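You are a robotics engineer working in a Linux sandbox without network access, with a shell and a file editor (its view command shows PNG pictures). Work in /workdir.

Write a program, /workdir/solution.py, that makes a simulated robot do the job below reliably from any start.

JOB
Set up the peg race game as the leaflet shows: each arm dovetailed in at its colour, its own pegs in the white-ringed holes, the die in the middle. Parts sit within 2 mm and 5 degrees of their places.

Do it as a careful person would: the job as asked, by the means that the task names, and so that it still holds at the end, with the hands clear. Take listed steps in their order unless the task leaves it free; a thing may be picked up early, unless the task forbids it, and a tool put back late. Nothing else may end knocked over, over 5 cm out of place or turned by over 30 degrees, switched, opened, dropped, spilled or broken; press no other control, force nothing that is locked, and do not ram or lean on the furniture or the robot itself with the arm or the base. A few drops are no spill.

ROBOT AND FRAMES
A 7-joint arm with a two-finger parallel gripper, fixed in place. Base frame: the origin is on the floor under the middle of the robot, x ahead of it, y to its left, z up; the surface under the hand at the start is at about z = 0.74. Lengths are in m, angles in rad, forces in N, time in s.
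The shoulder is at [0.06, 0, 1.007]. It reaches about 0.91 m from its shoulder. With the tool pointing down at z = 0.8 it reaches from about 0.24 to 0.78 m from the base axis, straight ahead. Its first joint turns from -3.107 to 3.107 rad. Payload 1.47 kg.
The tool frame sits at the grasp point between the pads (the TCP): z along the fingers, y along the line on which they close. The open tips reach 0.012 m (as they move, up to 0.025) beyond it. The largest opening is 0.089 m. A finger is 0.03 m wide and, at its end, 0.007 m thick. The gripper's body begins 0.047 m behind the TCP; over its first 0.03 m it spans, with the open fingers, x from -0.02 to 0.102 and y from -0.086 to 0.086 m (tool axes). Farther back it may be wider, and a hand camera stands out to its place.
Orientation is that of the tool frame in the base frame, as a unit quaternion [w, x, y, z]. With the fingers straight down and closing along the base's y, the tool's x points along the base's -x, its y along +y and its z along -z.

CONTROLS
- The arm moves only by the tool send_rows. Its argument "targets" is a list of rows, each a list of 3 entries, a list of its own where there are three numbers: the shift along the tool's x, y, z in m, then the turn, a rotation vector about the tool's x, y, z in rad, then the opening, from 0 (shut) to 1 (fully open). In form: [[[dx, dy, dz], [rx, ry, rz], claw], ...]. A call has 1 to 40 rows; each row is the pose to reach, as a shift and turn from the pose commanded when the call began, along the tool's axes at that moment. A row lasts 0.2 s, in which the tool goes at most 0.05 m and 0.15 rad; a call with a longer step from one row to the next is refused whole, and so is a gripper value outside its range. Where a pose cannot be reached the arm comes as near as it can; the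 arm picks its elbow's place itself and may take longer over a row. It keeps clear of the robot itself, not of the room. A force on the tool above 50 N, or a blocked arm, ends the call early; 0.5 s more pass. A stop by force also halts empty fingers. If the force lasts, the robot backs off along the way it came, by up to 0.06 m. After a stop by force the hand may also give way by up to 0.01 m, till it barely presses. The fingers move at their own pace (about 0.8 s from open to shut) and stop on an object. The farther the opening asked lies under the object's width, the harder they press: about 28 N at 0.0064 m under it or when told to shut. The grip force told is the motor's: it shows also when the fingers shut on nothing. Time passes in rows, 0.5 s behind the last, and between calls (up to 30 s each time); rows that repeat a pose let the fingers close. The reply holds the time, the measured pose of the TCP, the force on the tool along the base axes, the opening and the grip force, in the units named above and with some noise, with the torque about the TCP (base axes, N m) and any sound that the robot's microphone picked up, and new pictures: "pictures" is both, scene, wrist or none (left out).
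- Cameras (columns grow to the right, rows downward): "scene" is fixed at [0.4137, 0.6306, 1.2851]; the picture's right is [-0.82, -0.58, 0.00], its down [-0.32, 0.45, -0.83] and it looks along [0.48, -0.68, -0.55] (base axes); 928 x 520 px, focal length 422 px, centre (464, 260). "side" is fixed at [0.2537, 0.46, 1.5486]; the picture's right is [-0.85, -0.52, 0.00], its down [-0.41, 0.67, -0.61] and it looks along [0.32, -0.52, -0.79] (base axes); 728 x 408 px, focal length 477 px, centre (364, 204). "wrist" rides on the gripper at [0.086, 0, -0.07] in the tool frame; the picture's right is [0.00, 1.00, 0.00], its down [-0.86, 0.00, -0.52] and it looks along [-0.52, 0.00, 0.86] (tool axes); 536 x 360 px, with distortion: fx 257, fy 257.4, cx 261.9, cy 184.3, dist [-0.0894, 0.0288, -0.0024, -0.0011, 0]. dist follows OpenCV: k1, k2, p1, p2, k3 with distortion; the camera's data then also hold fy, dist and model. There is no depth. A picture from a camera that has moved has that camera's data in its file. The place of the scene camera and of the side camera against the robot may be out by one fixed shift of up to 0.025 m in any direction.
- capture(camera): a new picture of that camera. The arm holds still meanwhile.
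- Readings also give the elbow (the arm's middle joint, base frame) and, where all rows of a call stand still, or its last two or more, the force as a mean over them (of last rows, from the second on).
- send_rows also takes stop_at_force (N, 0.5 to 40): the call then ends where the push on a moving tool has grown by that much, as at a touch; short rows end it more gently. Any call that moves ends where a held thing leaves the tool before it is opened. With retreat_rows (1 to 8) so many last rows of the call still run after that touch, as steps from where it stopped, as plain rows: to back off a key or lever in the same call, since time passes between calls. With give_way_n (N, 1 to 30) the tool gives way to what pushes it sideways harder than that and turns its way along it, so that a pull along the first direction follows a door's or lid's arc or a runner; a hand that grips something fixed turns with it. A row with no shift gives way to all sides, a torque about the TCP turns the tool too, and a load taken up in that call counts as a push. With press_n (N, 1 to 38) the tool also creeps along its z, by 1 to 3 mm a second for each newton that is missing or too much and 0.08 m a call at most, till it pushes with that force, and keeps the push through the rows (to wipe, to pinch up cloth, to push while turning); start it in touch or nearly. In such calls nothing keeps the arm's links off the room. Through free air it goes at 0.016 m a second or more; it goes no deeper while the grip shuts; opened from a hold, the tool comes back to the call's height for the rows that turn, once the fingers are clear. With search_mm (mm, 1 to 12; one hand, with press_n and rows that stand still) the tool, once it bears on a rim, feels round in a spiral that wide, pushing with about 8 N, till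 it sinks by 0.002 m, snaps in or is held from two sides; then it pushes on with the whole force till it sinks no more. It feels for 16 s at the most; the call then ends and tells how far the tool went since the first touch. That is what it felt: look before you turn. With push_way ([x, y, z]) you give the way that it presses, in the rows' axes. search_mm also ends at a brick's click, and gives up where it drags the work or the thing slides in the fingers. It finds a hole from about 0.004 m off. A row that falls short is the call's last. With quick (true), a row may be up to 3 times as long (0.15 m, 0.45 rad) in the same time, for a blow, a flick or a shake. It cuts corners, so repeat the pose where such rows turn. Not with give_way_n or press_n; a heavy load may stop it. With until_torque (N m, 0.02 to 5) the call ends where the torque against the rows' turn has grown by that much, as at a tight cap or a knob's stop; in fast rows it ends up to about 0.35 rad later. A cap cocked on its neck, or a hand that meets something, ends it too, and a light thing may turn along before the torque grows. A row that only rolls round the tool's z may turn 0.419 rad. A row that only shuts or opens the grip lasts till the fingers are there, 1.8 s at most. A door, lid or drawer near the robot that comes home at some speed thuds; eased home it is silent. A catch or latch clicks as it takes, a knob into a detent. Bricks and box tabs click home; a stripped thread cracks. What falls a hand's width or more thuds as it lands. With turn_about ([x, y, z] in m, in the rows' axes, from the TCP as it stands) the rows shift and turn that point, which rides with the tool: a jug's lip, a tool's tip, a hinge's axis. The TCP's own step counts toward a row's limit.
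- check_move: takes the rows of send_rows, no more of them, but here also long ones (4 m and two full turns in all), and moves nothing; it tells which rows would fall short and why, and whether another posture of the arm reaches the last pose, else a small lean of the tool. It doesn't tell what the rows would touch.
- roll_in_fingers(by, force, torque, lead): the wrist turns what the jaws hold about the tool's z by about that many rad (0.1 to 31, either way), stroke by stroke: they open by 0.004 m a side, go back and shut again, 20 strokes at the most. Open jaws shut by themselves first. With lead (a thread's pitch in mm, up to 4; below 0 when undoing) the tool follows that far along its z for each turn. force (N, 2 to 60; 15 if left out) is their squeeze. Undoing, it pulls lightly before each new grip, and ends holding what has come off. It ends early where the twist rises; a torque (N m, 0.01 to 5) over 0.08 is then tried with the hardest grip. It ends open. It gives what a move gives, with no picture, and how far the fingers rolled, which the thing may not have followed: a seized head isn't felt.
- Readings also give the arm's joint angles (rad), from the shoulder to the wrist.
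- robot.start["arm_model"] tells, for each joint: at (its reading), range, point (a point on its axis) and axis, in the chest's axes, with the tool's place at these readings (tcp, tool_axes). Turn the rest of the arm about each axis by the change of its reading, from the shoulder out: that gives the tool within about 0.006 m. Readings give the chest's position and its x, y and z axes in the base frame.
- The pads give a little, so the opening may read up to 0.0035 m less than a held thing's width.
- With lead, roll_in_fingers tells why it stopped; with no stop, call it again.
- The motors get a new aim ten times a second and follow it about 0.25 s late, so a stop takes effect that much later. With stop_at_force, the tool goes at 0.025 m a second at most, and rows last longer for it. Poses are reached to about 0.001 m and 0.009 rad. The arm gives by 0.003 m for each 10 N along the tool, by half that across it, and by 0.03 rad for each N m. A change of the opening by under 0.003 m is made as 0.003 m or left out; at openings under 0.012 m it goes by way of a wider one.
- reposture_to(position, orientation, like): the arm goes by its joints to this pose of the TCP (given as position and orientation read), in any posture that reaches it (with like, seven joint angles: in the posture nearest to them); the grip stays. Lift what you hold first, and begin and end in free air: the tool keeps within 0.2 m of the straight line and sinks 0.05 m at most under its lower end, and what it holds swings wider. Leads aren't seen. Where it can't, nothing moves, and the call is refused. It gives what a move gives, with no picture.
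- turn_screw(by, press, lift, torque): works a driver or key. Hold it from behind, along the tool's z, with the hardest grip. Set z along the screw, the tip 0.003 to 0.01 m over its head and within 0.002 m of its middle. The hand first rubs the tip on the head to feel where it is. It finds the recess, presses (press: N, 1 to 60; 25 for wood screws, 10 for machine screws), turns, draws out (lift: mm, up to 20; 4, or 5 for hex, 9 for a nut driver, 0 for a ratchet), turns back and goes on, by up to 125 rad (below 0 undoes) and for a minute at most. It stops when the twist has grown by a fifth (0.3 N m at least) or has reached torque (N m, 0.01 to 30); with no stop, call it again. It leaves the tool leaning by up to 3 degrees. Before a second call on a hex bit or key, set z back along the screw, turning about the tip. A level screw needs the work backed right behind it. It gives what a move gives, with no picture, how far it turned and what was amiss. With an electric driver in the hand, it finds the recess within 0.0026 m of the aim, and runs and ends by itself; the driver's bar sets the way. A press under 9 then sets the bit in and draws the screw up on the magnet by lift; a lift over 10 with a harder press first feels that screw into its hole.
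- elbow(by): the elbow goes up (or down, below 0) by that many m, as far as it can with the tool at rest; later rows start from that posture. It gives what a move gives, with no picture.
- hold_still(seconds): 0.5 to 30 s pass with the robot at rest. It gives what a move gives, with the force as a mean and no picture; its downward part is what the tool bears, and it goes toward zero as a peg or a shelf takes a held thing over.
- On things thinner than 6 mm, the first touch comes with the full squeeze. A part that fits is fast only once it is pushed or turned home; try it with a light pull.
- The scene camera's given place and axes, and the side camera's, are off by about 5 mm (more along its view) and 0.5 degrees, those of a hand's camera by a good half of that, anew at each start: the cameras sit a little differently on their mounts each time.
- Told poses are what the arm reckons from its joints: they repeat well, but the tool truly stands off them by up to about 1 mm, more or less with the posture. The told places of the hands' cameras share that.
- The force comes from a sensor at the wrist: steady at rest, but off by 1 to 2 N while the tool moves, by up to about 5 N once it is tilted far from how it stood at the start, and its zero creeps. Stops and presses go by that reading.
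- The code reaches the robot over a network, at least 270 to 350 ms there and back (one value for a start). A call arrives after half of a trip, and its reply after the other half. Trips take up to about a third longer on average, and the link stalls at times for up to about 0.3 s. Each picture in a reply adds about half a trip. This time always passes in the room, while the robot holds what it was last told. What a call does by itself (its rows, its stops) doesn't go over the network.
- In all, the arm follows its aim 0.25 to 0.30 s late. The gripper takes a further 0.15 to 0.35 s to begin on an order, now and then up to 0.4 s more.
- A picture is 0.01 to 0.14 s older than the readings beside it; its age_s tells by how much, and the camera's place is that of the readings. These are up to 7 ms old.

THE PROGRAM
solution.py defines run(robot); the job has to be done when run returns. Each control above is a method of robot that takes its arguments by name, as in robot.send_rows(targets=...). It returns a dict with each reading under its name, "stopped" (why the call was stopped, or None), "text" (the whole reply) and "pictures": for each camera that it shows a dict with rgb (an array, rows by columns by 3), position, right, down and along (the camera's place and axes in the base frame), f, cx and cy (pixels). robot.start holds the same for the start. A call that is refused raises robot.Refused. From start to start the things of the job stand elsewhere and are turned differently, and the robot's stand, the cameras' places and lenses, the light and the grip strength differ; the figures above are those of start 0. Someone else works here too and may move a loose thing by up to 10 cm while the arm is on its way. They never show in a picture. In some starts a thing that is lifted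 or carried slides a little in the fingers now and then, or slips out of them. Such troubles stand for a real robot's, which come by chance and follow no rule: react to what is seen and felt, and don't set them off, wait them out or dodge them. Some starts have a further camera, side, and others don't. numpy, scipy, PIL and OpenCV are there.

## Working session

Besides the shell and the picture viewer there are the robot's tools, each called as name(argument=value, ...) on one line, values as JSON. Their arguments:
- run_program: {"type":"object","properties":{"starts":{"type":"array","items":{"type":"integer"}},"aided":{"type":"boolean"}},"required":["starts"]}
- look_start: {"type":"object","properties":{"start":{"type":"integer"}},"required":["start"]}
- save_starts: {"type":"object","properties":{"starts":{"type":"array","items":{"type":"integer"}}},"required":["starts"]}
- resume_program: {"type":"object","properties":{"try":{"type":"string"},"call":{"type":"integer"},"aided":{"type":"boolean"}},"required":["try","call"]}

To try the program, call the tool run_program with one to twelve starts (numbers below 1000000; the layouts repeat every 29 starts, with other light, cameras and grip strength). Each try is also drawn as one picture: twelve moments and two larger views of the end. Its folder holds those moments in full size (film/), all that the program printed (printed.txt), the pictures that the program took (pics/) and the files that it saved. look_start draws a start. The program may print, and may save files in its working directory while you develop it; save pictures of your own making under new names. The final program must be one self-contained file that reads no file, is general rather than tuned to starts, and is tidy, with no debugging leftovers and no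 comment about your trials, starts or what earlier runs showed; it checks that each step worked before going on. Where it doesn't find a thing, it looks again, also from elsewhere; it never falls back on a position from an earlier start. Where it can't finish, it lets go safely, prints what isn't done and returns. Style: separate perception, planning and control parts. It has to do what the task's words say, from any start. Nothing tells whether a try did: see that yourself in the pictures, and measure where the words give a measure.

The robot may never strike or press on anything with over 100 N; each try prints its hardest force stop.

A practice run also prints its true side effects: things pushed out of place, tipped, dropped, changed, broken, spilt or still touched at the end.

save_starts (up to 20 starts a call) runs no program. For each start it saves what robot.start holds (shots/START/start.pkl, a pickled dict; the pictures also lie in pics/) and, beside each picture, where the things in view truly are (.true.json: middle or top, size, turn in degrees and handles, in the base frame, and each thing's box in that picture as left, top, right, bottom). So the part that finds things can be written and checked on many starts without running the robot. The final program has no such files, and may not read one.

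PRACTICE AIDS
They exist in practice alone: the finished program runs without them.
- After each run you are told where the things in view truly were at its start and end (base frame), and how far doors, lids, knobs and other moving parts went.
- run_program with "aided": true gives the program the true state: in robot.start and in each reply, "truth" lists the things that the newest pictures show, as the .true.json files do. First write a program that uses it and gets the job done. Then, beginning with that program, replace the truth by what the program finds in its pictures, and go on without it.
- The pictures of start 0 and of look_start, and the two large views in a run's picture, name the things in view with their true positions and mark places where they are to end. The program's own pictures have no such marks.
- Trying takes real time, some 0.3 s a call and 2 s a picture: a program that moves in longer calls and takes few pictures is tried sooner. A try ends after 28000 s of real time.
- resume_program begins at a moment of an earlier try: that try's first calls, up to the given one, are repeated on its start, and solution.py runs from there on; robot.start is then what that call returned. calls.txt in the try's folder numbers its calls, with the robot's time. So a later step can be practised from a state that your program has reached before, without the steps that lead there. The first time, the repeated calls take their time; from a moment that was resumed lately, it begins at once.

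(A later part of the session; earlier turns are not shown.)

```bash
cd /workdir && cat src/30_find.py src/35_scene.py
```

```text
# =============================================================================
# Perception: finding the parts in a set of pictures
# =============================================================================

PAINTS = tuple(LABEL.values())
ANY = (OTHER, BARE, WOOD, BROWN, WHITE, DARK) + PAINTS


def other_than(*labels):
    return tuple(label for label in ANY if label not in labels)


def border(xs, ys, step, z=0.0):
    return outline([(xs[0], ys[0], z), (xs[1], ys[0], z), (xs[1], ys[1], z), (xs[0], ys[1], z)], step)


def pattern(kind, colour=None):
    """Groups of model points, each with the labels that they should show and its weight."""
    if kind == "arm":
        paint = LABEL[colour]
        body = np.vstack([grid((0.004, 0.024, 0.044, 0.064), (-0.022, -0.008, 0.008, 0.022)),
                          grid((0.084,), (-0.003, 0.003))])
        rings = np.vstack([circle(0.0066, 6, HOLES[k]) for k in RINGED])
        return [(body, (paint,), 3), (grid((-0.005, -0.011), (-0.008, 0, 0.008)), (WOOD, OTHER, BARE), 1),
                (rings, (WHITE, OTHER), 1),
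                (border((-0.006, ARM_LENGTH + 0.007), (-0.033, 0.033), 0.016), other_than(paint), 2)]
    if kind == "hub":
        mark = np.array([[0.016, 0, 0], [0.024, 0.007, 0], [0.024, -0.007, 0], [0.022, 0, 0]])
        lobe = np.array([[0.024, 0.024, 0], [0.040, 0.040, 0], [0.040, 0.022, 0], [0.022, 0.040, 0]])
        return ([(mark @ socket(c).R.T, (LABEL[c],), 1) for c in COLOURS]
                + [(np.vstack([lobe @ socket(c).R.T for c in COLOURS]), (BROWN, DARK, OTHER), 2)])
    if kind == "block":
        x, y = BLOCK_HALF
        return [(border((0.003 - x, x - 0.003), (0.003 - y, y - 0.003), 0.012), (WOOD, LABEL["yellow"]), 2),
                (grid(np.linspace(-0.036, 0.036, 3), (-0.008, 0.008)), (WOOD, LABEL["yellow"]), 1),
                (BLOCK_HOLES, other_than(WOOD, BARE), 1.5),
                (border((-x - 0.004, x + 0.004), (-y - 0.004, y + 0.004), 0.012), other_than(WOOD), 1.5)]
    across = np.linspace(-LEAFLET_HALF + 0.008, LEAFLET_HALF - 0.008, 11)
    slope = np.array([LEAFLET_LEAN / LEAFLET_HEIGHT, 0, 1])
    face = np.vstack([grid((0,), across) + h * slope for h in (0.006, 0.03, 0.08)])
    edges = np.vstack([grid((0,), across[[0, -1]]) + h * slope for h in (0.006, 0.02, 0.04, 0.07, 0.1)])
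    beside = grid((0.0, 0.02), [s * (LEAFLET_HALF + d) for s in (-1, 1) for d in (0.008, 0.03)])
    return [(face, (WHITE,) + PAINTS, 2), (edges, (WHITE, OTHER), 1),
            (grid((-0.005, -0.025), across), (BARE, WOOD), 2), (beside, (BARE, WOOD), 1)]


def likeness(groups, places, yaws, views):
    """How well the pictures show the pattern at each of the places and yaws, from 0 to 1."""
    c, s = np.cos(yaws)[:, None], np.sin(yaws)[:, None]
    total = 0
    for points, labels, weight in groups:
        x, y, z = points.T
        placed = places[:, None] + np.stack([c * x - s * y, s * x + c * y, 0 * c + z], -1)
        found = np.concatenate([view.labels_at(placed) for view in views], 1)
        total += weight * np.isin(found, labels).sum(1) / np.maximum((found != HIDDEN).sum(1), 0.7 * len(points))
    return total / sum(weight for _, _, weight in groups)


def search(kind, colour, guesses, step, turn_step, views):
    """The likeliest of the guesses (rows of x, y, z, yaw), bettered on ever finer grids."""
    groups = pattern(kind, colour)
    for _ in range(4):
        scores = likeness(groups, guesses[:, :3], guesses[:, 3], views)
        best = guesses[scores.argmax()]
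        step, turn_step = step / 2, turn_step / 2
        around = grid(*[(0, -1, 1, -2, 2)] * 3) * (step, step, turn_step)
        guesses = best + np.insert(around, 2, 0, 1)
    return Thing(kind, Frame.flat(*best), colour, float(scores.max()))


def seeing(views, point):
    """The views that have a point near and in sight."""
    return [view for view in views if np.linalg.norm(view.pose.p - point) < 0.62
            and view.sees(point + grid((-0.02, 0, 0.02), (-0.02, 0, 0.02))) > 0.3]


def patches(views, labels, least, most, z):
    """Middles of the patches with these labels whose area, laid at a height, is within bounds."""
    spots = []
    for view in views:
        mask = cv2.morphologyEx(np.isin(view.labels, labels).astype(np.uint8), cv2.MORPH_CLOSE, disc(1))
        for area, pixel, _ in blobs(mask, 20):
            spot = view.on_plane(pixel, z)
            if least < area / view.scale(spot) ** 2 < most and view.sees(spot) and np.hypot(*spot[:2]) < 1.0:
                spots.append(spot)
    return spots


def distinct(items, place, apart):
    """Drops each item that lies near an earlier one."""
    kept = []
    for item in items:
        if all(np.linalg.norm((place(item) - place(other))[:2]) > apart for other in kept):
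            kept.append(item)
    return kept


def find_flat(kind, colour, spots, views):
    """Hubs, arms or blocks about the spots, the likeliest first."""
    found = []
    for spot in distinct(spots, lambda p: p, 0.012):
        near = seeing(views, spot)
        if near:
            guesses = np.insert(grid(span(-0.016, 0.016, 0.008), span(-0.016, 0.016, 0.008),
                                     np.arange(28) * np.pi / 14), 2, 0, 1) + (*spot, 0)
            if kind == "arm":
                guesses[:, :2] -= ARM_LENGTH / 2 * np.c_[np.cos(guesses[:, 3]), np.sin(guesses[:, 3])]
            found.append(search(kind, colour, guesses, 0.008, np.pi / 14, near))
    found = sorted((thing for thing in found if thing.score > 0.68), key=lambda thing: -thing.score)
    return distinct(found, lambda thing: thing.middle, 0.04)


def find_fitting(kind, colour, spots, views):
    """The likeliest hub or arm whose edges bear it out."""
    for thing in find_flat(kind, colour, spots, views):
        fits = [fit(thing, [view], FLAT, (0.0035, 0.0035, 0.002, 0.0015)) for view in seeing(views, thing.middle)]
        best = max(fits, key=lambda result: result.count * result.share ** 2, default=None)
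        if best and best.count >= 50 and best.share > 0.75:
            return replace(thing, pose=level(replace(thing, pose=best.pose), best.matches[0].view, views))
    return None


def level(thing, view, views):
    """Pose of a hub or arm in all the views: flat on the table unless it clearly rests on something."""
    near = seeing(views, thing.middle)
    flat = fit(thing, near, FLAT)
    if flat.share < 0.7 and len(near) > 1:
        ray = view.pose.p - thing.middle
        lifted = [replace(thing, pose=thing.pose.moved(np.r_[ray * rise / ray[2], 0, 0, 0]))
                  for rise in (0.003, 0.007, 0.011, 0.015, 0.019)]
        free = max((fit(guess, near, FREE, (0.0035, 0.0035, 0.002, 0.001)) for guess in lifted),
                   key=lambda result: result.count)
        if free.count > 1.4 * flat.count and free.pose(HULLS[thing.kind])[:, 2].max() > TOP + 0.005:
            return free.pose
    return flat.pose if flat.share > 0.5 else thing.pose


def find_hub(views):
    marks = [patches(views, (paint,), 1e-4, 8e-4, TOP) for paint in PAINTS]
    spots = [(a + b) / 2 for first, second in ((0, 2), (1, 3)) for a in marks[first] for b in marks[second]
             if 0.03 < np.linalg.norm(a - b) < 0.055]
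    return find_fitting("hub", None, spots, views)


def find_arm(colour, views):
    return find_fitting("arm", colour, patches(views, (LABEL[colour],), 0.002, 0.009, TOP), views)


def find_blocks(views):
    return find_flat("block", None, patches(views, (WOOD,), 0.003, 0.013, TOP), views)


def find_leaflet(views):
    bearings = [heading(view.pose.p) for view in views]
    polar = grid(span(0.64, 0.92, 0.028), span(min(bearings), max(bearings), 0.05), span(-0.48, 0.48, 0.12))
    radius, bearing, skew = polar.T
    guesses = np.c_[radius * np.cos(bearing), radius * np.sin(bearing), 0 * radius + TABLE, bearing + skew]
    far = [view for view in views if np.hypot(*view.pose.p[:2]) > 0.53]
    leaflet = search("leaflet", None, guesses, 0.034, 0.12, far) if far else None
    return leaflet if leaflet and leaflet.score > 0.7 else None


def overlap(view, thing, points, labels, ignored):
    """Intersection over union of a small body's outline with the pixels of its labels about it."""
    pixels = view.project(thing.pose(points))
    pad = 0.006 * view.scale(thing.middle)
    low = np.maximum(np.floor(pixels.min(0) - pad), 0).astype(int)
    high = np.minimum(np.ceil(pixels.max(0) + pad) + 1, (view.width, view.height)).astype(int)
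    if (high - low).min() < 3:
        return 0, 0
    window = np.s_[low[1]:high[1], low[0]:high[0]]
    body = np.zeros((high - low)[::-1], np.uint8)
    cv2.fillConvexPoly(body, cv2.convexHull(np.round((pixels - low) * 16).astype(np.int32)), 1, shift=4)
    usable = cv2.dilate(body, disc(int(pad))).astype(bool) & ~ignored[window]
    body, shown = body.astype(bool) & usable, np.isin(view.labels[window], labels) & usable
    return int((body & shown).sum()), int((body | shown).sum())


class Spotter:
    """Finds pegs and the die, given the flat things that they may stand on or be seen against."""

    def __init__(self, views, flats, known=()):
        self.views, self.flats, self.known = views, flats, known
        self.masks = {}

    def ignored(self, view, colour):
        """Pixels that would show this colour (None: white) with no small part there."""
        if (view, colour) not in self.masks:
            hulls = [thing.hull for thing in self.known]
            for flat in self.flats:
                if flat.kind == "arm" and colour is None:
                    hulls += [flat.pose(circle(RING_RADIUS, 8, HOLES[k])) for k in RINGED]
                elif flat.kind == "arm" and flat.colour == colour:
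                    hulls.append(flat.pose(HULLS["arm"][:8]))
                elif flat.kind == "hub" and colour:
                    mark = np.array([[r, s * MARK_FLARE * r, 0] for r in (MARK_NEAR, MARK_FAR) for s in (-1, 1)])
                    hulls.append(flat.pose(mark @ socket(colour).R.T))
            self.masks[view, colour] = view.hidden | view.cover(hulls, 2)
        return self.masks[view, colour]

    def floor(self, point):
        """The flat thing under a point, if any."""
        for flat in self.flats:
            q, hull = flat.pose.local(point)[:2], HULLS[flat.kind][:, :2]
            if (q > hull.min(0)).all() and (q < hull.max(0)).all():
                return flat
        return None

    def score(self, thing):
        """Mean overlap in the views that show enough of the part; a lone view counts for less."""
        points = HEAD_POINTS[::2] if thing.kind == "peg" else HULLS["die"]
        labels = (LABEL[thing.colour],) if thing.kind == "peg" else (WHITE,)
        shares = []
        for view in self.views:
            if np.linalg.norm(view.pose.p - thing.middle) < 0.62 and view.sees(thing.hull) > 0.6:
                both, either = overlap(view, thing, points, labels, self.ignored(view, thing.colour))
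                if either > 0.6e-4 * view.scale(thing.middle) ** 2:
                    shares.append(both / either)
        return sum(shares) / (len(shares) + 0.2 * (len(self.views) > 1) + 1e-9)

    def sightings(self, colour, least, most):
        """Views and pixels of the patches of a colour that have about a part's size."""
        for view in self.views:
            mask = (view.labels == LABEL.get(colour, WHITE)) & ~self.ignored(view, colour)
            for area, pixel, _ in blobs(cv2.morphologyEx(mask.astype(np.uint8), cv2.MORPH_CLOSE, disc(1)), 15):
                spot = view.on_plane(pixel, TABLE + 0.02)
                if least < area / view.scale(spot) ** 2 < most and np.hypot(*spot[:2]) < 1.0:
                    yield view, pixel

    def refine(self, thing, freedoms, reaches=(0.004, 0.003, 0.002, 0.001)):
        result = fit(thing, seeing(self.views, thing.middle), freedoms, reaches)
        fitted = replace(thing, pose=result.pose)
        fitted.score, thing.score = self.score(fitted), self.score(thing)
        return fitted if fitted.score > thing.score - 0.08 else thing

    def stem_shown(self, peg):
        """A lying peg's stem is lighter than the shade on either side of it."""
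        points = peg.pose(grid((0,), (-0.006, 0, 0.006), (0.003, 0.005, 0.007, 0.009))).reshape(3, -1, 3)
        ridges = []
        for view in self.views:
            if view.sees(points) == 1:
                left, middle, right = view.read(view.light, view.project(points), 0).mean(1)
                ridges.append(middle - (left + right + max(left, right)) / 3)
        return np.mean(ridges) if ridges else 0.0

    def peg_at(self, view, pixel, colour):
        """The likeliest way for a peg to stand or lie that puts its head on a pixel."""
        head = view.on_plane(pixel, TABLE + HEAD_MIDDLE[2])
        under = self.floor(head)
        if under:
            head = view.on_plane(pixel, TOP - STEM_LENGTH + HEAD_MIDDLE[2])
        standing = self.refine(Thing("peg", Frame(head - HEAD_MIDDLE), colour), SLIDE)
        lying = []
        for floor in (TABLE, TOP)[:1 + bool(under)]:
            head = view.on_plane(pixel, floor + HEAD_RADIUS)
            lying += [Thing("peg", lying_peg(head, k * np.pi / 4, floor), colour) for k in range(4)]
        best = max(lying, key=self.score)
        if self.score(best) < standing.score - 0.3:
            return standing
        direction, floor = heading(best.pose.R[:, 2]), best.middle[2] - HEAD_RADIUS + 0.0002
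        ways = [self.refine(Thing("peg", lying_peg(best.middle, direction + k * np.pi, floor), colour), FLAT)
                for k in (0, 1)]
        best = max(ways, key=lambda peg: peg.score + self.stem_shown(peg))
        return best if best.score > standing.score else standing

    def pegs(self, colour):
        found = []
        for view, pixel in self.sightings(colour, 0.7e-4, 9e-4):
            if not any(peg.score > 0.7 and np.linalg.norm(view.project(peg.middle) - pixel)
                       < 0.006 * view.scale(peg.middle) for peg in found):
                found.append(self.peg_at(view, pixel, colour))
        found = sorted((peg for peg in found if peg.score > 0.5), key=lambda peg: -peg.score)
        return distinct(found, lambda peg: peg.middle, 0.013)

    def die(self):
        found = []
        for view, pixel in self.sightings(None, 1.5e-4, 12e-4):
            floor = TOP if self.floor(view.on_plane(pixel, TOP + DIE_HALF)) else TABLE
            x, y, _ = view.on_plane(pixel, floor + DIE_HALF)
            guesses = [Thing("die", Frame.flat(x, y, floor + 2 * DIE_HALF, k * np.pi / 8)) for k in range(4)]
            best = max(guesses, key=self.score)
            if self.score(best) > 0.3:
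                found.append(self.refine(best, FLAT))
        best = max(found, key=lambda die: die.score, default=None)
        return best if best and best.score > 0.5 else None


# =============================================================================
# Perception: the whole table
# =============================================================================

CELL = 0.0025
MAP_ORIGIN, MAP_SHAPE = np.array([-0.35, -1.05]), (560, 840)
CLUTTER_HEIGHT = 0.05               # taken for whatever is neither bare table nor a known thing


def cells(points):
    index = np.clip(np.round((points[..., :2] - MAP_ORIGIN) / CELL).astype(int), 0, np.array(MAP_SHAPE) - 1)
    return index[..., 0], index[..., 1]


@lru_cache
def map_points():
    xs, ys = (MAP_ORIGIN[k] + CELL * np.arange(MAP_SHAPE[k]) for k in (0, 1))
    return grid(xs, ys, (TABLE,)).reshape(*MAP_SHAPE, 3)


def footprint(hull, margin=0.0):
    mask = np.zeros(MAP_SHAPE, np.uint8)
    corners = np.round((hull[:, 1::-1] - MAP_ORIGIN[::-1]) / CELL * 16).astype(np.int32)
    cv2.fillConvexPoly(mask, cv2.convexHull(corners), 1, shift=4)
    return (cv2.dilate(mask, disc(round(margin / CELL))) if margin else mask).astype(bool)


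def distance_from(mask):
    return cv2.distanceTransform((~mask).astype(np.uint8), cv2.DIST_L2, 5) * CELL


def opened(mask, radius):
    return cv2.morphologyEx(mask.astype(np.uint8), cv2.MORPH_OPEN, disc(radius)).astype(bool)


def seen_bare(views):
    """Where some picture shows bare table, and where one shows what may be the table in shade."""
    bare, shaded = np.zeros((2, *MAP_SHAPE), bool)
    for view in views:
        (x0, x1), (y0, y1) = cells(view.pose.p + np.array([[-0.5] * 3, [0.5] * 3]))
        labels = view.labels_at(map_points()[x0:x1, y0:y1])
        bare[x0:x1, y0:y1] |= np.isin(labels, (BARE, WOOD))
        shaded[x0:x1, y0:y1] |= labels == OTHER
    return opened(bare, 1), shaded


def peg_in_hole(arm, index, views):
    """The peg of an arm's colour that stands in one of its ringed holes, at the height at which it shows."""
    hole = arm.pose(circle(0.0015, 6, HOLES[index]))
    near = [view for view in views if np.linalg.norm(view.pose.p - hole[0]) < 0.5 and view.sees(hole) == 1]
    found = np.concatenate([view.labels_at(hole) for view in near] or [[HIDDEN]])
    ring = np.concatenate([view.labels_at(arm.pose(circle(0.0066, 16, HOLES[index]))) for view in near] or [[HIDDEN]])
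    if np.mean(found == LABEL[arm.colour]) + np.mean(ring == LABEL[arm.colour]) < 0.75:
        return None
    return Thing("peg", arm.pose @ ringed_place(index), arm.colour, 1.0, True)


class Scene:
    """The things on the table, and the table's bare and cluttered parts, from one round of pictures."""

    def __init__(self, views, leaflet=None):
        for view in views:
            view.screen_by(None)
        self.leaflet = find_leaflet(views) or leaflet
        for view in views:
            view.screen_by(self.leaflet)
        self.hub = find_hub(views)
        self.arms = {colour: arm for colour in COLOURS if (arm := find_arm(colour, views))}
        self.blocks = [block for block in find_blocks(views) if block.score > 0.75
                       and not (self.leaflet and self.leaflet.pose.local(block.middle)[0] > 0.12)]
        self.pegs = [peg for arm in self.arms.values() for index in RINGED
                     if (peg := peg_in_hole(arm, index, views))]
        spotter = Spotter(views, self.flats, list(self.pegs))
        for colour in COLOURS:
            self.pegs += spotter.pegs(colour)[:2 - sum(peg.colour == colour for peg in self.pegs)]
        self.die = die_in_pocket(self.hub, views) or spotter.die()
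        for arm in self.arms.values():
            arm.home = self.is_home(arm)
        self._map(views)

    def _map(self, views):
        bare, shaded = seen_bare(views)
        within_reach = np.hypot(*map_points()[..., :2].transpose(2, 0, 1)) < 1.05
        _, _, largest = max(blobs(bare & within_reach, 1), key=lambda blob: blob[0], default=(0, 0, within_reach))
        self.table = footprint(map_points()[largest][::7])
        self.inside = distance_from(~self.table)
        doubtful = ~bare & (self.inside > 0.01)
        for thing in self.things + [self.leaflet] * bool(self.leaflet):
            doubtful &= ~footprint(thing.hull, 0.015)
        self.doubtful = opened(doubtful, 2)
        self.fixed_heights = np.where(opened(doubtful & ~shaded, 2), TABLE + CLUTTER_HEIGHT, TABLE).astype(np.float32)
        if self.leaflet:
            behind = self.leaflet.pose.local(map_points())[..., 0]
            face = TABLE + np.clip((behind + 0.004) / LEAFLET_LEAN, 0, 1) * LEAFLET_HEIGHT
            self.fixed_heights = np.where(footprint(self.leaflet.hull, 0.005), face, self.fixed_heights)
            self.fixed_heights = np.where(behind > WALL_BEHIND, 2.0, self.fixed_heights).astype(np.float32)

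    @property
    def flats(self):
        return [self.hub] * bool(self.hub) + list(self.arms.values()) + self.blocks

    @property
    def things(self):
        return self.flats + self.pegs + [self.die] * bool(self.die)

    @property
    def bearing(self):
        """Heading of the middle of the job."""
        return heading(sum((thing.middle for thing in self.things), np.zeros(3)))

    def heights(self, without=()):
        """Map of how high things stand."""
        heights = self.fixed_heights.copy()
        for thing in self.things:
            if thing not in without:
                hull = thing.hull
                for part in ((hull[:8], hull[8:]) if thing.kind == "arm" else (hull,)):
                    mask = footprint(part)
                    heights[mask] = np.maximum(heights[mask], part[:, 2].max())
        return heights

    def clearance(self, without=()):
        """Map of how far the nearest thing is."""
        return distance_from(self.doubtful | (self.heights(without) > TABLE + 0.001))

    def receiver(self, thing):
        """The part that a thing goes into."""
        return self.arms.get(thing.colour) if thing.kind == "peg" else self.hub

    def places(self, thing):
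        """The poses in the game that are open to a thing."""
        receiver = self.receiver(thing)
        if receiver is None:
            return []
        if thing.kind == "arm":
            return [receiver.pose @ socket(thing.colour)]
        if thing.kind == "die":
            return [receiver.pose @ Frame.flat(0, 0, 2 * DIE_HALF - POCKET_DEPTH, k * np.pi / 2) for k in range(4)]
        holes = [receiver.pose @ ringed_place(index) for index in RINGED]
        return [hole for hole in holes
                if all(peg is thing or np.linalg.norm((peg.pose.p - hole.p)[:2]) > 0.006 for peg in self.pegs)]

    def is_home(self, arm):
        return any(off < 0.0025 and turned < 0.06 for off, turned in map(arm.pose.gap, self.places(arm)))

    def update(self, thing, pose):
        """Takes a new pose for a thing; what is joined to it goes along."""
        joined = [other for other in self.things if other.home or other is self.hub]
        change = pose @ thing.pose.inverse
        for other in (joined if thing in joined else [thing]):
            other.pose = change @ other.pose

    def missing(self):
        names = ["hub"] * (self.hub is None) + [f"{c} arm" for c in COLOURS if c not in self.arms]
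        names += [f"{c} peg" for c in COLOURS for _ in range(2 - sum(peg.colour == c for peg in self.pegs))]
        return names + ["die"] * (self.die is None)

    def loose(self, kind):
        return [thing for thing in self.things if thing.kind == kind and not thing.home]

    def undone(self):
        return ([f"{name} not found" for name in self.missing()]
                + [f"{thing.name} not in its place" for kind in ("arm", "peg", "die") for thing in self.loose(kind)])

    def strangers(self, view, about):
        """Tells whether a picture shows something near a point that the scene does not account for."""
        heights = cv2.dilate(self.heights(), disc(3))
        rows, columns = np.nonzero(np.isin(view.labels, PAINTS + (WHITE,))[::3, ::3])
        if not len(rows):
            return False
        pixels = 3.0 * np.c_[columns, rows]
        ground = view.on_plane(pixels, TABLE)
        odd = (np.linalg.norm(ground - about, axis=1) < 0.12) & (self.inside[cells(ground)] > 0.015)
        for z in span(TABLE + 0.002, TABLE + 0.05, 0.008):
            odd &= heights[cells(view.pose.p + (ground - view.pose.p) * (view.pose.p[2] - z) / (view.pose.p[2] - TABLE))] < z
        return 9 * odd.sum() / view.scale(about) ** 2 > 1.2e-4


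def die_in_pocket(hub, views):
    if hub is None:
        return None
    die = Thing("die", hub.pose @ Frame((0, 0, 2 * DIE_HALF - POCKET_DEPTH)), home=True)
    die.score = Spotter(views, [hub]).score(die)
    return die if die.score > 0.6 else None
```

```bash
cd /workdir && cat src/37_close.py src/40_plan.py src/50_control.py
```

```text
# =============================================================================
# Perception: close looks
# =============================================================================

def refind(thing, view, scene):
    """A thing as a close picture shows it, if it is within a centimetre or so of where it was."""
    if thing.kind in ("hub", "arm"):
        if thing.pose.tilt > 0.02 or thing.pose.p[2] > TOP + 0.002:
            result = fit(thing, [view], FREE, (0.0035, 0.003, 0.002, 0.001))
        else:
            steps = span(-0.012, 0.012, 0.004)
            guesses = np.insert(grid(steps, steps, span(-0.16, 0.16, 0.08)), 2, 0, 1) + (*thing.pose.p, thing.pose.yaw)
            coarse = search(thing.kind, thing.colour, guesses, 0.004, 0.08, [view])
            if coarse.score < 0.65:
                return None
            result = max((fit(guess, [view], FLAT) for guess in (thing, coarse)), key=lambda result: result.count)
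        good = result.count >= 45 and result.share > 0.7
        return replace(thing, pose=result.pose, score=result.share) if good else None
    others = [other for other in scene.pegs if other.home and other is not thing]
    spotter = Spotter([view], scene.flats, others)
    if thing.kind == "die":
        guesses = [replace(thing, pose=thing.pose.moved(np.r_[x, y, 0, 0, 0, yaw]))
                   for x, y, yaw in grid((0, -0.003, 0.003), (0, -0.003, 0.003), (0, -0.2, 0.2))]
        found = spotter.refine(max(guesses, key=spotter.score), FLAT, (0.003, 0.002, 0.001, 0.0007))
    elif thing.lying:
        found = min((peg for peg in spotter.pegs(thing.colour) if peg.lying), default=None,
                    key=lambda peg: np.linalg.norm(peg.middle - thing.middle))
        if found and found.pose.R[:, 2] @ thing.pose.R[:, 2] < 0.7:
            thing.pose = found.pose
            return None
    else:
        guesses = [replace(thing, pose=thing.pose.moved(np.r_[shift, 0, 0, 0]))
                   for shift in grid((0, -0.004, 0.004), (0, -0.004, 0.004))]
        found = spotter.refine(max(guesses, key=spotter.score), SLIDE, (0.003, 0.002, 0.001, 0.0007))
    return found if found and found.score > 0.6 and np.linalg.norm(found.middle - thing.middle) < 0.015 else None


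def seated(thing, views, scene):
    """A part at its place in the game, marked as home if it is all the way in. None if it is not there."""
    if thing.kind == "arm":
        result = fit(thing, views, FREE, (0.0035, 0.003, 0.002, 0.001))
        if result.count < 45 or result.share < 0.6:
            return None
        found = replace(thing, pose=result.pose, score=result.share)
        if np.abs(found.hull[:8:2, 2] - TOP).max() < 0.0025:
            found.pose = fit(found, views, FLAT, (0.002, 0.001)).pose
            found.pose = fit(replace(found, pose=Frame.flat(*found.pose.p[:2], TOP, found.pose.yaw)), views, FLAT).pose
        found.home = scene.is_home(found)
        return found
    if thing.kind == "die":
        return die_in_pocket(scene.hub, views)
    arm = scene.receiver(thing)
    index = min(RINGED, key=lambda k: np.linalg.norm(arm.pose(HOLES[k]) - thing.pose.p))
    return peg_in_hole(arm, index, views)


@dataclass(eq=False)
class Held(Thing):
    """A thing in the fingers. Its pose is in the tool frame."""
    origin: Thing = None

    @classmethod
    def of(cls, thing, tool):
        """Shutting fingers centre a thing between them and lay its sides along the pads."""
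        pose = tool.inverse @ thing.pose
        pivot = pose(np.array([0, 0, 0.027]) if thing.kind == "peg" else thing.pose.local(tool.p) * (1, 0, 1)
                     if thing.kind == "arm" else np.zeros(3))
        if thing.kind == "peg":
            axis = pose.R[:, 2]
            twist = np.cross(axis, unit(axis * (1, 0, 1)))
        else:
            normal = pose.R[:, np.abs(pose.R[1]).argmax()]
            twist = np.cross(normal * np.sign(normal[1]), (0, 1, 0))
        centred = pivot * (1, thing.kind == "hub", 1)
        return cls(thing.kind, Frame(centred, turn(twist)) @ Frame(-pivot) @ pose, thing.colour, origin=thing)

    def refit(self, view):
        """Follows a slide between the pads."""
        tool = view.tool
        thing = Thing(self.kind, tool @ self.pose, self.colour)
        if self.kind in ("hub", "arm"):
            result = fit(thing, [view], FREE, (0.0035, 0.003, 0.002, 0.001, 0.0007))
            good = result.count >= 40 and result.share > 0.7
        else:
            sight = unit(thing.middle - view.pose.p)
            result = fit(thing, [view], np.r_[np.cross(tool.R[:, 1], sight), 0, 0, 0][None], (0.003, 0.002, 0.001))
            good = False
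        trace("held", self.name, (result.pose(thing.pose.local(thing.middle)) - thing.middle) @ tool.R * 1000, np.degrees(result.pose.gap(thing.pose)[1]), result.count, result.share)
        if good:
            self.pose = tool.inverse @ result.pose


# =============================================================================
# Planning
# =============================================================================

SHOULDER = np.array([0.06, 0.0, 1.007])
CRUISE = TABLE + 0.058              # for the lowest point of the hand and of what it carries
MOST_WINDING = 2.65
WIDTH = {"hub": HUB_HALF - SOCKET_NECK, "arm": 2 * ARM_HALF, "peg": 0.0146, "die": 2 * DIE_HALF}


def strain(stance):
    """How awkward a stance is for the arm: 0 when at ease, infinite when out of reach."""
    along = stance.R[:, 2]
    flange = stance.p - 0.247 * along
    forearm = unit(toward(heading(flange - SHOULDER)) + 0.2 * UP)
    reach = np.linalg.norm(flange - 0.076 * unit(forearm - along * (forearm @ along)) - SHOULDER)
    outward = stance.lean * np.cos(stance.winding)
    if not 0.14 < reach < 0.648 or abs(stance.winding) > MOST_WINDING or outward > 0.35 + 0.75 * reach / 0.65:
        return np.inf
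    return (max(0.0, reach - 0.57) * 25 + max(0.0, 0.27 - reach) * 15 + 0.1 * abs(stance.winding)
            + max(0.0, abs(stance.winding) - 2.0) * 1.5 + max(0.0, outward - reach) * 2)


def surface(boxes, step):
    parts = []
    for low, high in boxes:
        points = grid(*(span(a, b, step) for a, b in zip(low, high)))
        parts.append(points[(np.isclose(points, low) | np.isclose(points, high)).any(1)])
    return np.vstack(parts)


@lru_cache
def hand_points(opening):
    return surface(finger_boxes(opening), 0.006), surface(body_boxes(opening), 0.014)


class Room:
    """Tells whether the hand fits in among the things."""

    def __init__(self, scene, without=()):
        heights = scene.heights(without)
        self.heights = heights
        self.snug, self.roomy = cv2.dilate(heights, disc(1)), cv2.dilate(heights, disc(3))

    def fits(self, stance, opening, roomy=False):
        fingers, body = (stance.frame(points) for points in hand_points(round(opening, 3)))
        return bool((fingers[:, 2] > (self.roomy if roomy else self.snug)[cells(fingers)] + 0.001).all()
                    and (body[:, 2] > self.roomy[cells(body)] + (0.012 if roomy else 0.005)).all())

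    def bears(self, hull):
        """Tells whether there is nothing under a part's outline but what it is to rest on."""
        return bool(self.heights[footprint(hull)].max() < hull[:, 2].min() + 0.002)


def lowest(stance, opening, carried=()):
    points = np.vstack([*hand_points(round(opening, 3)), *carried])
    return stance.p[2] + (points @ stance.R[2]).min()


def cruising(stance, opening, carried=()):
    return stance.raised(max(0.0, CRUISE - lowest(stance, opening, carried)))


def arc(start, goal):
    """Stances on a way round the robot's base."""
    (r0, r1), (a0, a1) = zip(*[(np.hypot(*s.p[:2]), heading(s.p)) for s in (start, goal)])
    count = max(abs(a1 - a0) / 0.3, abs(goal.lean - start.lean) / 0.4, 1)
    stances = []
    for share in span(0, 1, 1 / count)[1:]:
        s = start.blend(goal, share)
        stances.append(replace(s, p=toward(a0 + share * (a1 - a0)) * (r0 + share * (r1 - r0)) + s.p[2] * UP))
    return stances


def route(room, start, goal, opening, carried=()):
    """Up, across and down to the goal, drawing in where the leaflet is in the way. None if there is no way."""
    def drawn_in(stance):
        return stance.shifted(-toward(heading(stance.p)) * max(0.0, np.hypot(*stance.p[:2]) - 0.58))

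    first, last = cruising(start, opening, carried), cruising(goal, opening, carried)
    for stops in ((last,), (drawn_in(last), last), (drawn_in(first), last), (drawn_in(first), drawn_in(last), last)):
        way = [first]
        for stop in stops:
            way += [cruising(stance, opening, carried) for stance in arc(way[-1], stop)]
        between = (a.blend(b, share) for a, b in zip(way, way[1:])
                   for share in span(0, 1, 0.025 / (0.025 + np.linalg.norm(b.p - a.p) + 0.1 * abs(b.side - a.side))))
        if all(room.fits(stance, opening) for stance in between):
            return way + [goal]
    return None


def facing(point, side, lean, carried=()):
    """A stance that shows a point in the clear half of the picture, from as near as is safe."""
    for distance in span(0.14, 0.3, 0.01):
        stance = stance_with(point, CAMERA_AT + distance * np.array([-0.2, 0.0, 0.98]), side, lean)
        if lowest(stance, 0.03, carried) >= CRUISE - 0.008:
            break
    return stance


def pad_section(width, lean, rise):
    """The two ends, in the tool frame, of the level line across a pad at a height over its lowest corner."""
    pad = grid(span(-FINGER_HALF, FINGER_HALF, 0.0005), (0,), finger_tip(width) - span(0, 0.035, 0.0005))
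    ahead, _, height = (pad @ Stance(UP, 0.0, lean).R.T).T
    on_line = np.abs(height - height.min() - rise) < 0.00026
    return pad[on_line][[ahead[on_line].argmin(), ahead[on_line].argmax()]]


@dataclass(eq=False)
class Grasp:
    """A way to hold a thing: the tool's pose in the thing's own frame, and how far the fingers open."""
    tool: Frame
    opening: float
    cost: float

    def stance(self, pose, side=None):
        return Stance.near(pose @ self.tool, side)


def grasps(thing):
    """All ways of holding a thing, with what speaks against each."""
    width, pose = WIDTH[thing.kind], thing.pose
    ways = []                       # point of the thing, point of the tool, side, lean, cost

    def across(lean, rise):
        return pad_section(width, lean, rise).mean(0)

    if thing.kind == "hub":
        for colour in COLOURS:
            for sign in (1, -1):
                point = socket(colour)((0.001, sign * (HUB_HALF + SOCKET_NECK) / 2, -0.007))
                ways += [(point, across(0.0, 0.007), (pose @ socket(colour)).yaw + flip, 0.0, 0.0) for flip in (0, np.pi)]
    elif thing.kind == "arm":
        for lean in (0.0, 0.25, -0.25, 0.5):
            pad = across(lean, 0.008)
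            ways += [((x, 0, -0.007), pad, pose.yaw + flip, lean, 3 * abs(lean) + 25 * abs(x - 0.03))
                     for x in (0.03, 0.02, 0.045, 0.06, 0.072) for flip in (0, np.pi)]
    elif thing.kind == "die":
        for lean in (0.0, 0.3, 0.55, 0.75):
            rise = 2 * DIE_HALF - POCKET_DEPTH - 0.002 - 0.003
            ways += [((0, 0, -0.003), across(lean, rise), pose.yaw + k * np.pi / 2, lean, abs(lean)) for k in range(4)]
    elif not thing.lying:
        for lean in (0.55, 0.3, 0.75, 0.95, 0.0):
            pad = across(lean, 0.013)
            ways += [((0, 0, 0.029), pad, heading(pose.p) + winding, lean, 1.5 * abs(lean - 0.5))
                     for winding in span(-2.4, 2.4, 0.3)]
    else:
        direction = heading(pose.R[:, 2])
        for lean in (-0.5, -0.42, -0.34, 0.0, 0.3, 0.55, 0.8, 1.08, 1.2):
            ends = pad_section(width, lean, 0.0055)
            ways += [((0, 0, 0.023), ends[k], direction + k * np.pi, lean, 0.5 * (lean > 1)) for k in (0, 1)]
            ways += [((0, 0, 0.022), ends.mean(0), direction + k * np.pi + skew, lean, 3 + abs(skew))
                     for k in (0, 1) for skew in (0.5, -0.5) if 0 <= lean < 1]
    found = []
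    for point, pad, side, lean, cost in ways:
        tool = pose.inverse @ stance_with(pose(point), pad, side, lean).frame
        skewed = thing.lying and abs(tool.R[2, 1]) > 0.2
        found += [Grasp(tool, width + room + 0.016 * skewed, cost + extra) for room, extra in ((0.013, 0), (0.007, 1))]
    return found


@dataclass(eq=False)
class Move:
    """One thing taken from where it is to a goal."""
    thing: Thing
    grasp: Grasp
    goal: Frame
    fitted: bool                    # into the game, or else onto the bare table


def insertion_stop(stance, kind):
    """A stance raised, if need be, till the fingers clear the top of the game."""
    if kind == "arm":
        return stance
    fingers = stance.frame(hand_points(round(WIDTH[kind], 3))[0])
    return stance.raised(max(0.0, TOP + 0.0015 - fingers[:, 2].min()))


def spins(thing, poses):
    """A peg may stand at any turn about its own axis."""
    if thing.kind != "peg":
        return poses
    return [pose @ Frame(R=turn_z(angle)) for pose in poses for angle in np.arange(18) * np.pi / 9]


def moves(scene, thing, goals, fitted):
    """The moves that are within reach and free of knocks, the best first."""
    room = Room(scene, without=[thing])
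    release = WIDTH[thing.kind] + 0.007

    def burden(stance, opening):
        cost = strain(stance)
        if cost < np.inf and not room.fits(stance, opening, roomy=True):
            cost += 1.2 if room.fits(stance, opening) else np.inf
        return cost

    takes = [(grasp.cost + burden(grasp.stance(thing.pose), grasp.opening), grasp) for grasp in grasps(thing)]
    options = []
    for cost, grasp in sorted((take for take in takes if take[0] < np.inf), key=lambda take: take[0])[:40]:
        puts = []
        for goal in goals:
            stance = grasp.stance(goal)
            if -0.6 < stance.lean < 1.3 and (abs((goal @ grasp.tool).R[2, 1]) < 0.1 or not fitted):
                stance = insertion_stop(stance, thing.kind) if fitted else stance
                puts.append((cost + burden(stance, release), Move(thing, grasp, goal, fitted)))
        options += sorted(puts, key=lambda put: put[0])[:2]
    return [move for cost, move in sorted(options, key=lambda option: option[0]) if cost < np.inf]


def arm_area(colour):
    """Points under an arm in its place, and under the fingers that put it there, in the hub's frame."""
    body = grid(span(0.004, ARM_LENGTH, 0.012), span(-ARM_HALF, ARM_HALF, 0.013))
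    fingers = grid((0.014, 0.03, 0.046), (-0.041, 0.041))
    return socket(colour)(body), socket(colour)(fingers)


def site_ratings(scene, places, yaws):
    """How well the game could be built with the hub at each place and yaw: below 0 where it can't."""
    game = [thing for thing in scene.things if thing.home or thing is scene.hub]
    free = scene.clearance(without=game)
    hub = grid(span(-HUB_HALF, HUB_HALF, 0.015), span(-HUB_HALF, HUB_HALF, 0.015))
    bodies, fingers = (np.vstack(parts) for parts in zip(*map(arm_area, COLOURS)))
    c, s = np.cos(yaws)[:, None], np.sin(yaws)[:, None]

    def placed(points):
        x, y = points[:, 0], points[:, 1]
        return places[:, None, :2] + np.stack([c * x - s * y, s * x + c * y], -1)

    solid = placed(np.vstack([hub, bodies]))
    clearance = np.minimum(free[cells(solid)].min(1), free[cells(placed(fingers))].min(1) + 0.004)
    edge = scene.inside[cells(solid)].min(1)
    radius = np.linalg.norm(solid - SHOULDER[:2], axis=-1)
    possible = (clearance > 0.01) & (edge > 0.012) & (radius.min(1) > 0.19) & (radius.max(1) < 0.68)
    rating = (np.minimum(clearance, 0.06) + 0.7 * np.minimum(edge, 0.06) + 0.6 * np.minimum(radius.min(1), 0.28)
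              - 0.3 * np.maximum(radius.max(1), 0.52) - 0.02 * np.abs(np.arctan2(places[:, 1], places[:, 0]) - scene.bearing))
    return np.where(possible, 1 + rating, -1)


def best_site(scene):
    polar = grid(span(0.3, 0.66, 0.012), scene.bearing + span(-1.1, 1.1, 0.03), np.arange(9) * np.pi / 18)
    places = np.c_[polar[:, 0] * np.cos(polar[:, 1]), polar[:, 0] * np.sin(polar[:, 1]), 0 * polar[:, 0] + TOP]
    ratings = site_ratings(scene, places, polar[:, 2])
    best = ratings.argmax()
    return Frame.flat(*places[best], polar[best, 2]) if ratings[best] > 0 else None


def free_spots(scene, thing):
    """Poses on bare table, in easy reach and clear of the game, at which to put a thing down."""
    free = np.minimum(scene.clearance(without=[thing]), scene.inside - 0.02)
    if scene.hub and thing is not scene.hub:
        free = np.minimum(free, np.linalg.norm((map_points() - scene.hub.middle)[..., :2], axis=-1) - 0.14)
    radius = np.linalg.norm(map_points()[..., :2], axis=-1)
    bearing = np.arctan2(map_points()[..., 1], map_points()[..., 0])
    rating = np.minimum(free, 0.11) - 0.3 * np.abs(radius - 0.46) - 0.03 * np.abs(bearing - heading(thing.middle))
    rating[(free < 0.03) | (radius < 0.3) | (radius > 0.68)] = -np.inf
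    spot = map_points()[np.unravel_index(rating.argmax(), MAP_SHAPE)]
    if thing.kind == "peg":
        return [lying_peg(spot, heading(spot) + angle) for angle in (1.2, -1.2, 0.6, -0.6, 1.9, -1.9, 0, np.pi)]
    local = thing.pose.local(thing.middle) * (1, 1, 0) + UP * HULLS[thing.kind][:, 2].min()
    return [Frame.flat(*spot, yaw) @ Frame(-local) for yaw in np.arange(8) * np.pi / 4]


def clear_view(scene, about, stance, held):
    """A viewpoint on a goal from which the held thing shows against bare table, if there is one."""
    base = facing(about, stance.side, stance.lean, [held.hull])
    heights = cv2.dilate(scene.heights(without=[held.origin]), disc(4))
    for aside in (0.0, 0.025, -0.025, 0.05, -0.05) if held.kind in ("peg", "die") else ():
        shifted = base.shifted(aside * base.R[:, 1])
        eye, thing = shifted.frame(CAMERA_AT), shifted.frame(held.middle)
        behind = eye + (thing - eye) * (eye[2] - TOP) / (eye[2] - thing[2])
        if heights[cells(behind)] < TABLE + 0.001 and strain(shifted) < np.inf:
            return shifted
    return base


# =============================================================================
# Control
# =============================================================================

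class Hand:
    """Moves the tool between stances, works the fingers and takes pictures.

    Rows count from the commanded pose, which the robot does not tell, so aim keeps track of it.
    """

    def __init__(self, robot, camera):
        self.robot, self.camera = robot, camera
        self.reply = robot.start
        self.claw = min(1.0, robot.start["opening"] / FULL_OPEN)
        self.aim = self.measured
        self.stance = Stance.near(self.aim, heading(self.aim.p) - self.joints[6])

    @property
    def measured(self):
        w, x, y, z = self.reply["orientation"]
        return Frame(self.reply["position"], Rotation.from_quat([x, y, z, w]).as_matrix())

    @property
    def joints(self):
        return np.array(self.reply["joint angles"], float)

    @property
    def opening(self):
        return self.reply["opening"]

    def _rows(self, path):
        return [[self.aim.local(stance.p).tolist(),
                 Rotation.from_matrix(self.aim.R.T @ stance.R).as_rotvec().tolist(), float(self.claw)]
                for stance in path]

    def _send(self, path, **options):
        self.reply = self.robot.send_rows(targets=self._rows(path), **options)
        measured = self.measured
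        off, turned = path[-1].frame.gap(measured)
        arrived = not self.reply["stopped"] and off < 0.006 and turned < 0.04
        if arrived:
            drift = 0.25 * (measured.p - path[-1].p) * ("stop_at_force" not in options)
            self.stance, self.aim = path[-1], path[-1].shifted(drift).frame
            return True
        way = [a.blend(b, share) for a, b in zip([self.stance] + path, path) for share in span(0, 1, 0.05)]
        self.stance = min(way, key=lambda stance: np.dot(stance.frame.gap(measured), (1, 0.1)))
        self.aim = self.stance.frame
        off, turned = self.aim.gap(measured)
        if off > 0.003 or turned > 0.03:
            self.stance, self.aim = Stance.near(measured, self.stance.side), measured
        return False

    def move(self, *goals, speed=0.2, touch=None, look=False):
        """Goes through the stances on straight lines. Tells whether it got there."""
        path, last = [], self.stance
        for goal in goals:
            rows = max(np.linalg.norm(goal.p - last.p) / (0.2 * speed),
                       np.hypot(goal.side - last.side, goal.lean - last.lean) / 0.135, 1)
            path += [last.blend(goal, share) for share in span(0, 1, 1 / rows)[1:]]
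            last = goal
        path += [last] * (2 if look else 0)
        options = {"stop_at_force": touch} if touch else {}
        while path:
            count = next((k for k, stance in enumerate(path[:40]) if self.aim.gap(stance.frame)[1] > 2.4), 40)
            part, path = path[:max(count, 1)], path[max(count, 1):]
            if not self._send(part, **options, **({"pictures": "wrist"} if look and not path else {})):
                return False
        return True

    def look(self, *goals):
        """Moves, comes to rest and takes a picture. None if it did not get there."""
        return View(self.reply, self.camera) if self.move(*goals, look=True) else None

    def settle(self, stance, point):
        """Comes down to a stance, and again with a corrected aim till a point of the tool is truly there.

        The joints move in small steps, so each arrival is off by a different fraction of a millimetre.
        """
        aim = stance
        for _ in range(5):
            if not self.move(aim.raised(0.004), aim, speed=0.04):
                return False
            miss = (self.measured(point) - stance.frame(point)) * (1, 1, 0)
            if np.linalg.norm(miss) < 0.0005:
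                break
            aim = aim.shifted(-0.4 * miss)
        return True

    def reaches(self, path):
        """Asks the robot whether it could go along a path from where it is."""
        stride = -(-len(path) // 38)
        try:
            answer = self.robot.check_move(targets=self._rows(path[::-stride][::-1]))
        except self.robot.Refused:
            return True
        return "fall short" not in answer["text"]

    def set_opening(self, opening):
        """The next move takes the fingers to this opening on its way."""
        self.claw = float(np.clip(opening / FULL_OPEN, 0, 1))

    def grip(self, opening):
        self.set_opening(opening)
        self._send([self.stance])
        return self.opening

    def unwind(self, stance):
        """Goes to a stance by the joints, with the elbow up and the wrist straight."""
        x, y, z, w = Rotation.from_matrix(stance.R).as_quat().tolist()
        like = [heading(stance.p), -0.6, 0.0, 2.5, 0.0, 0.8, -stance.winding]
        try:
            self.reply = self.robot.reposture_to(position=stance.p.tolist(), orientation=[w, x, y, z], like=like)
        except self.robot.Refused:
            return self.move(stance)
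        self.stance, self.aim = stance, stance.frame
        if self.aim.gap(self.measured)[0] > 0.004:
            self.stance, self.aim = Stance.near(self.measured, stance.side), self.measured
        return not self.reply["stopped"]
```

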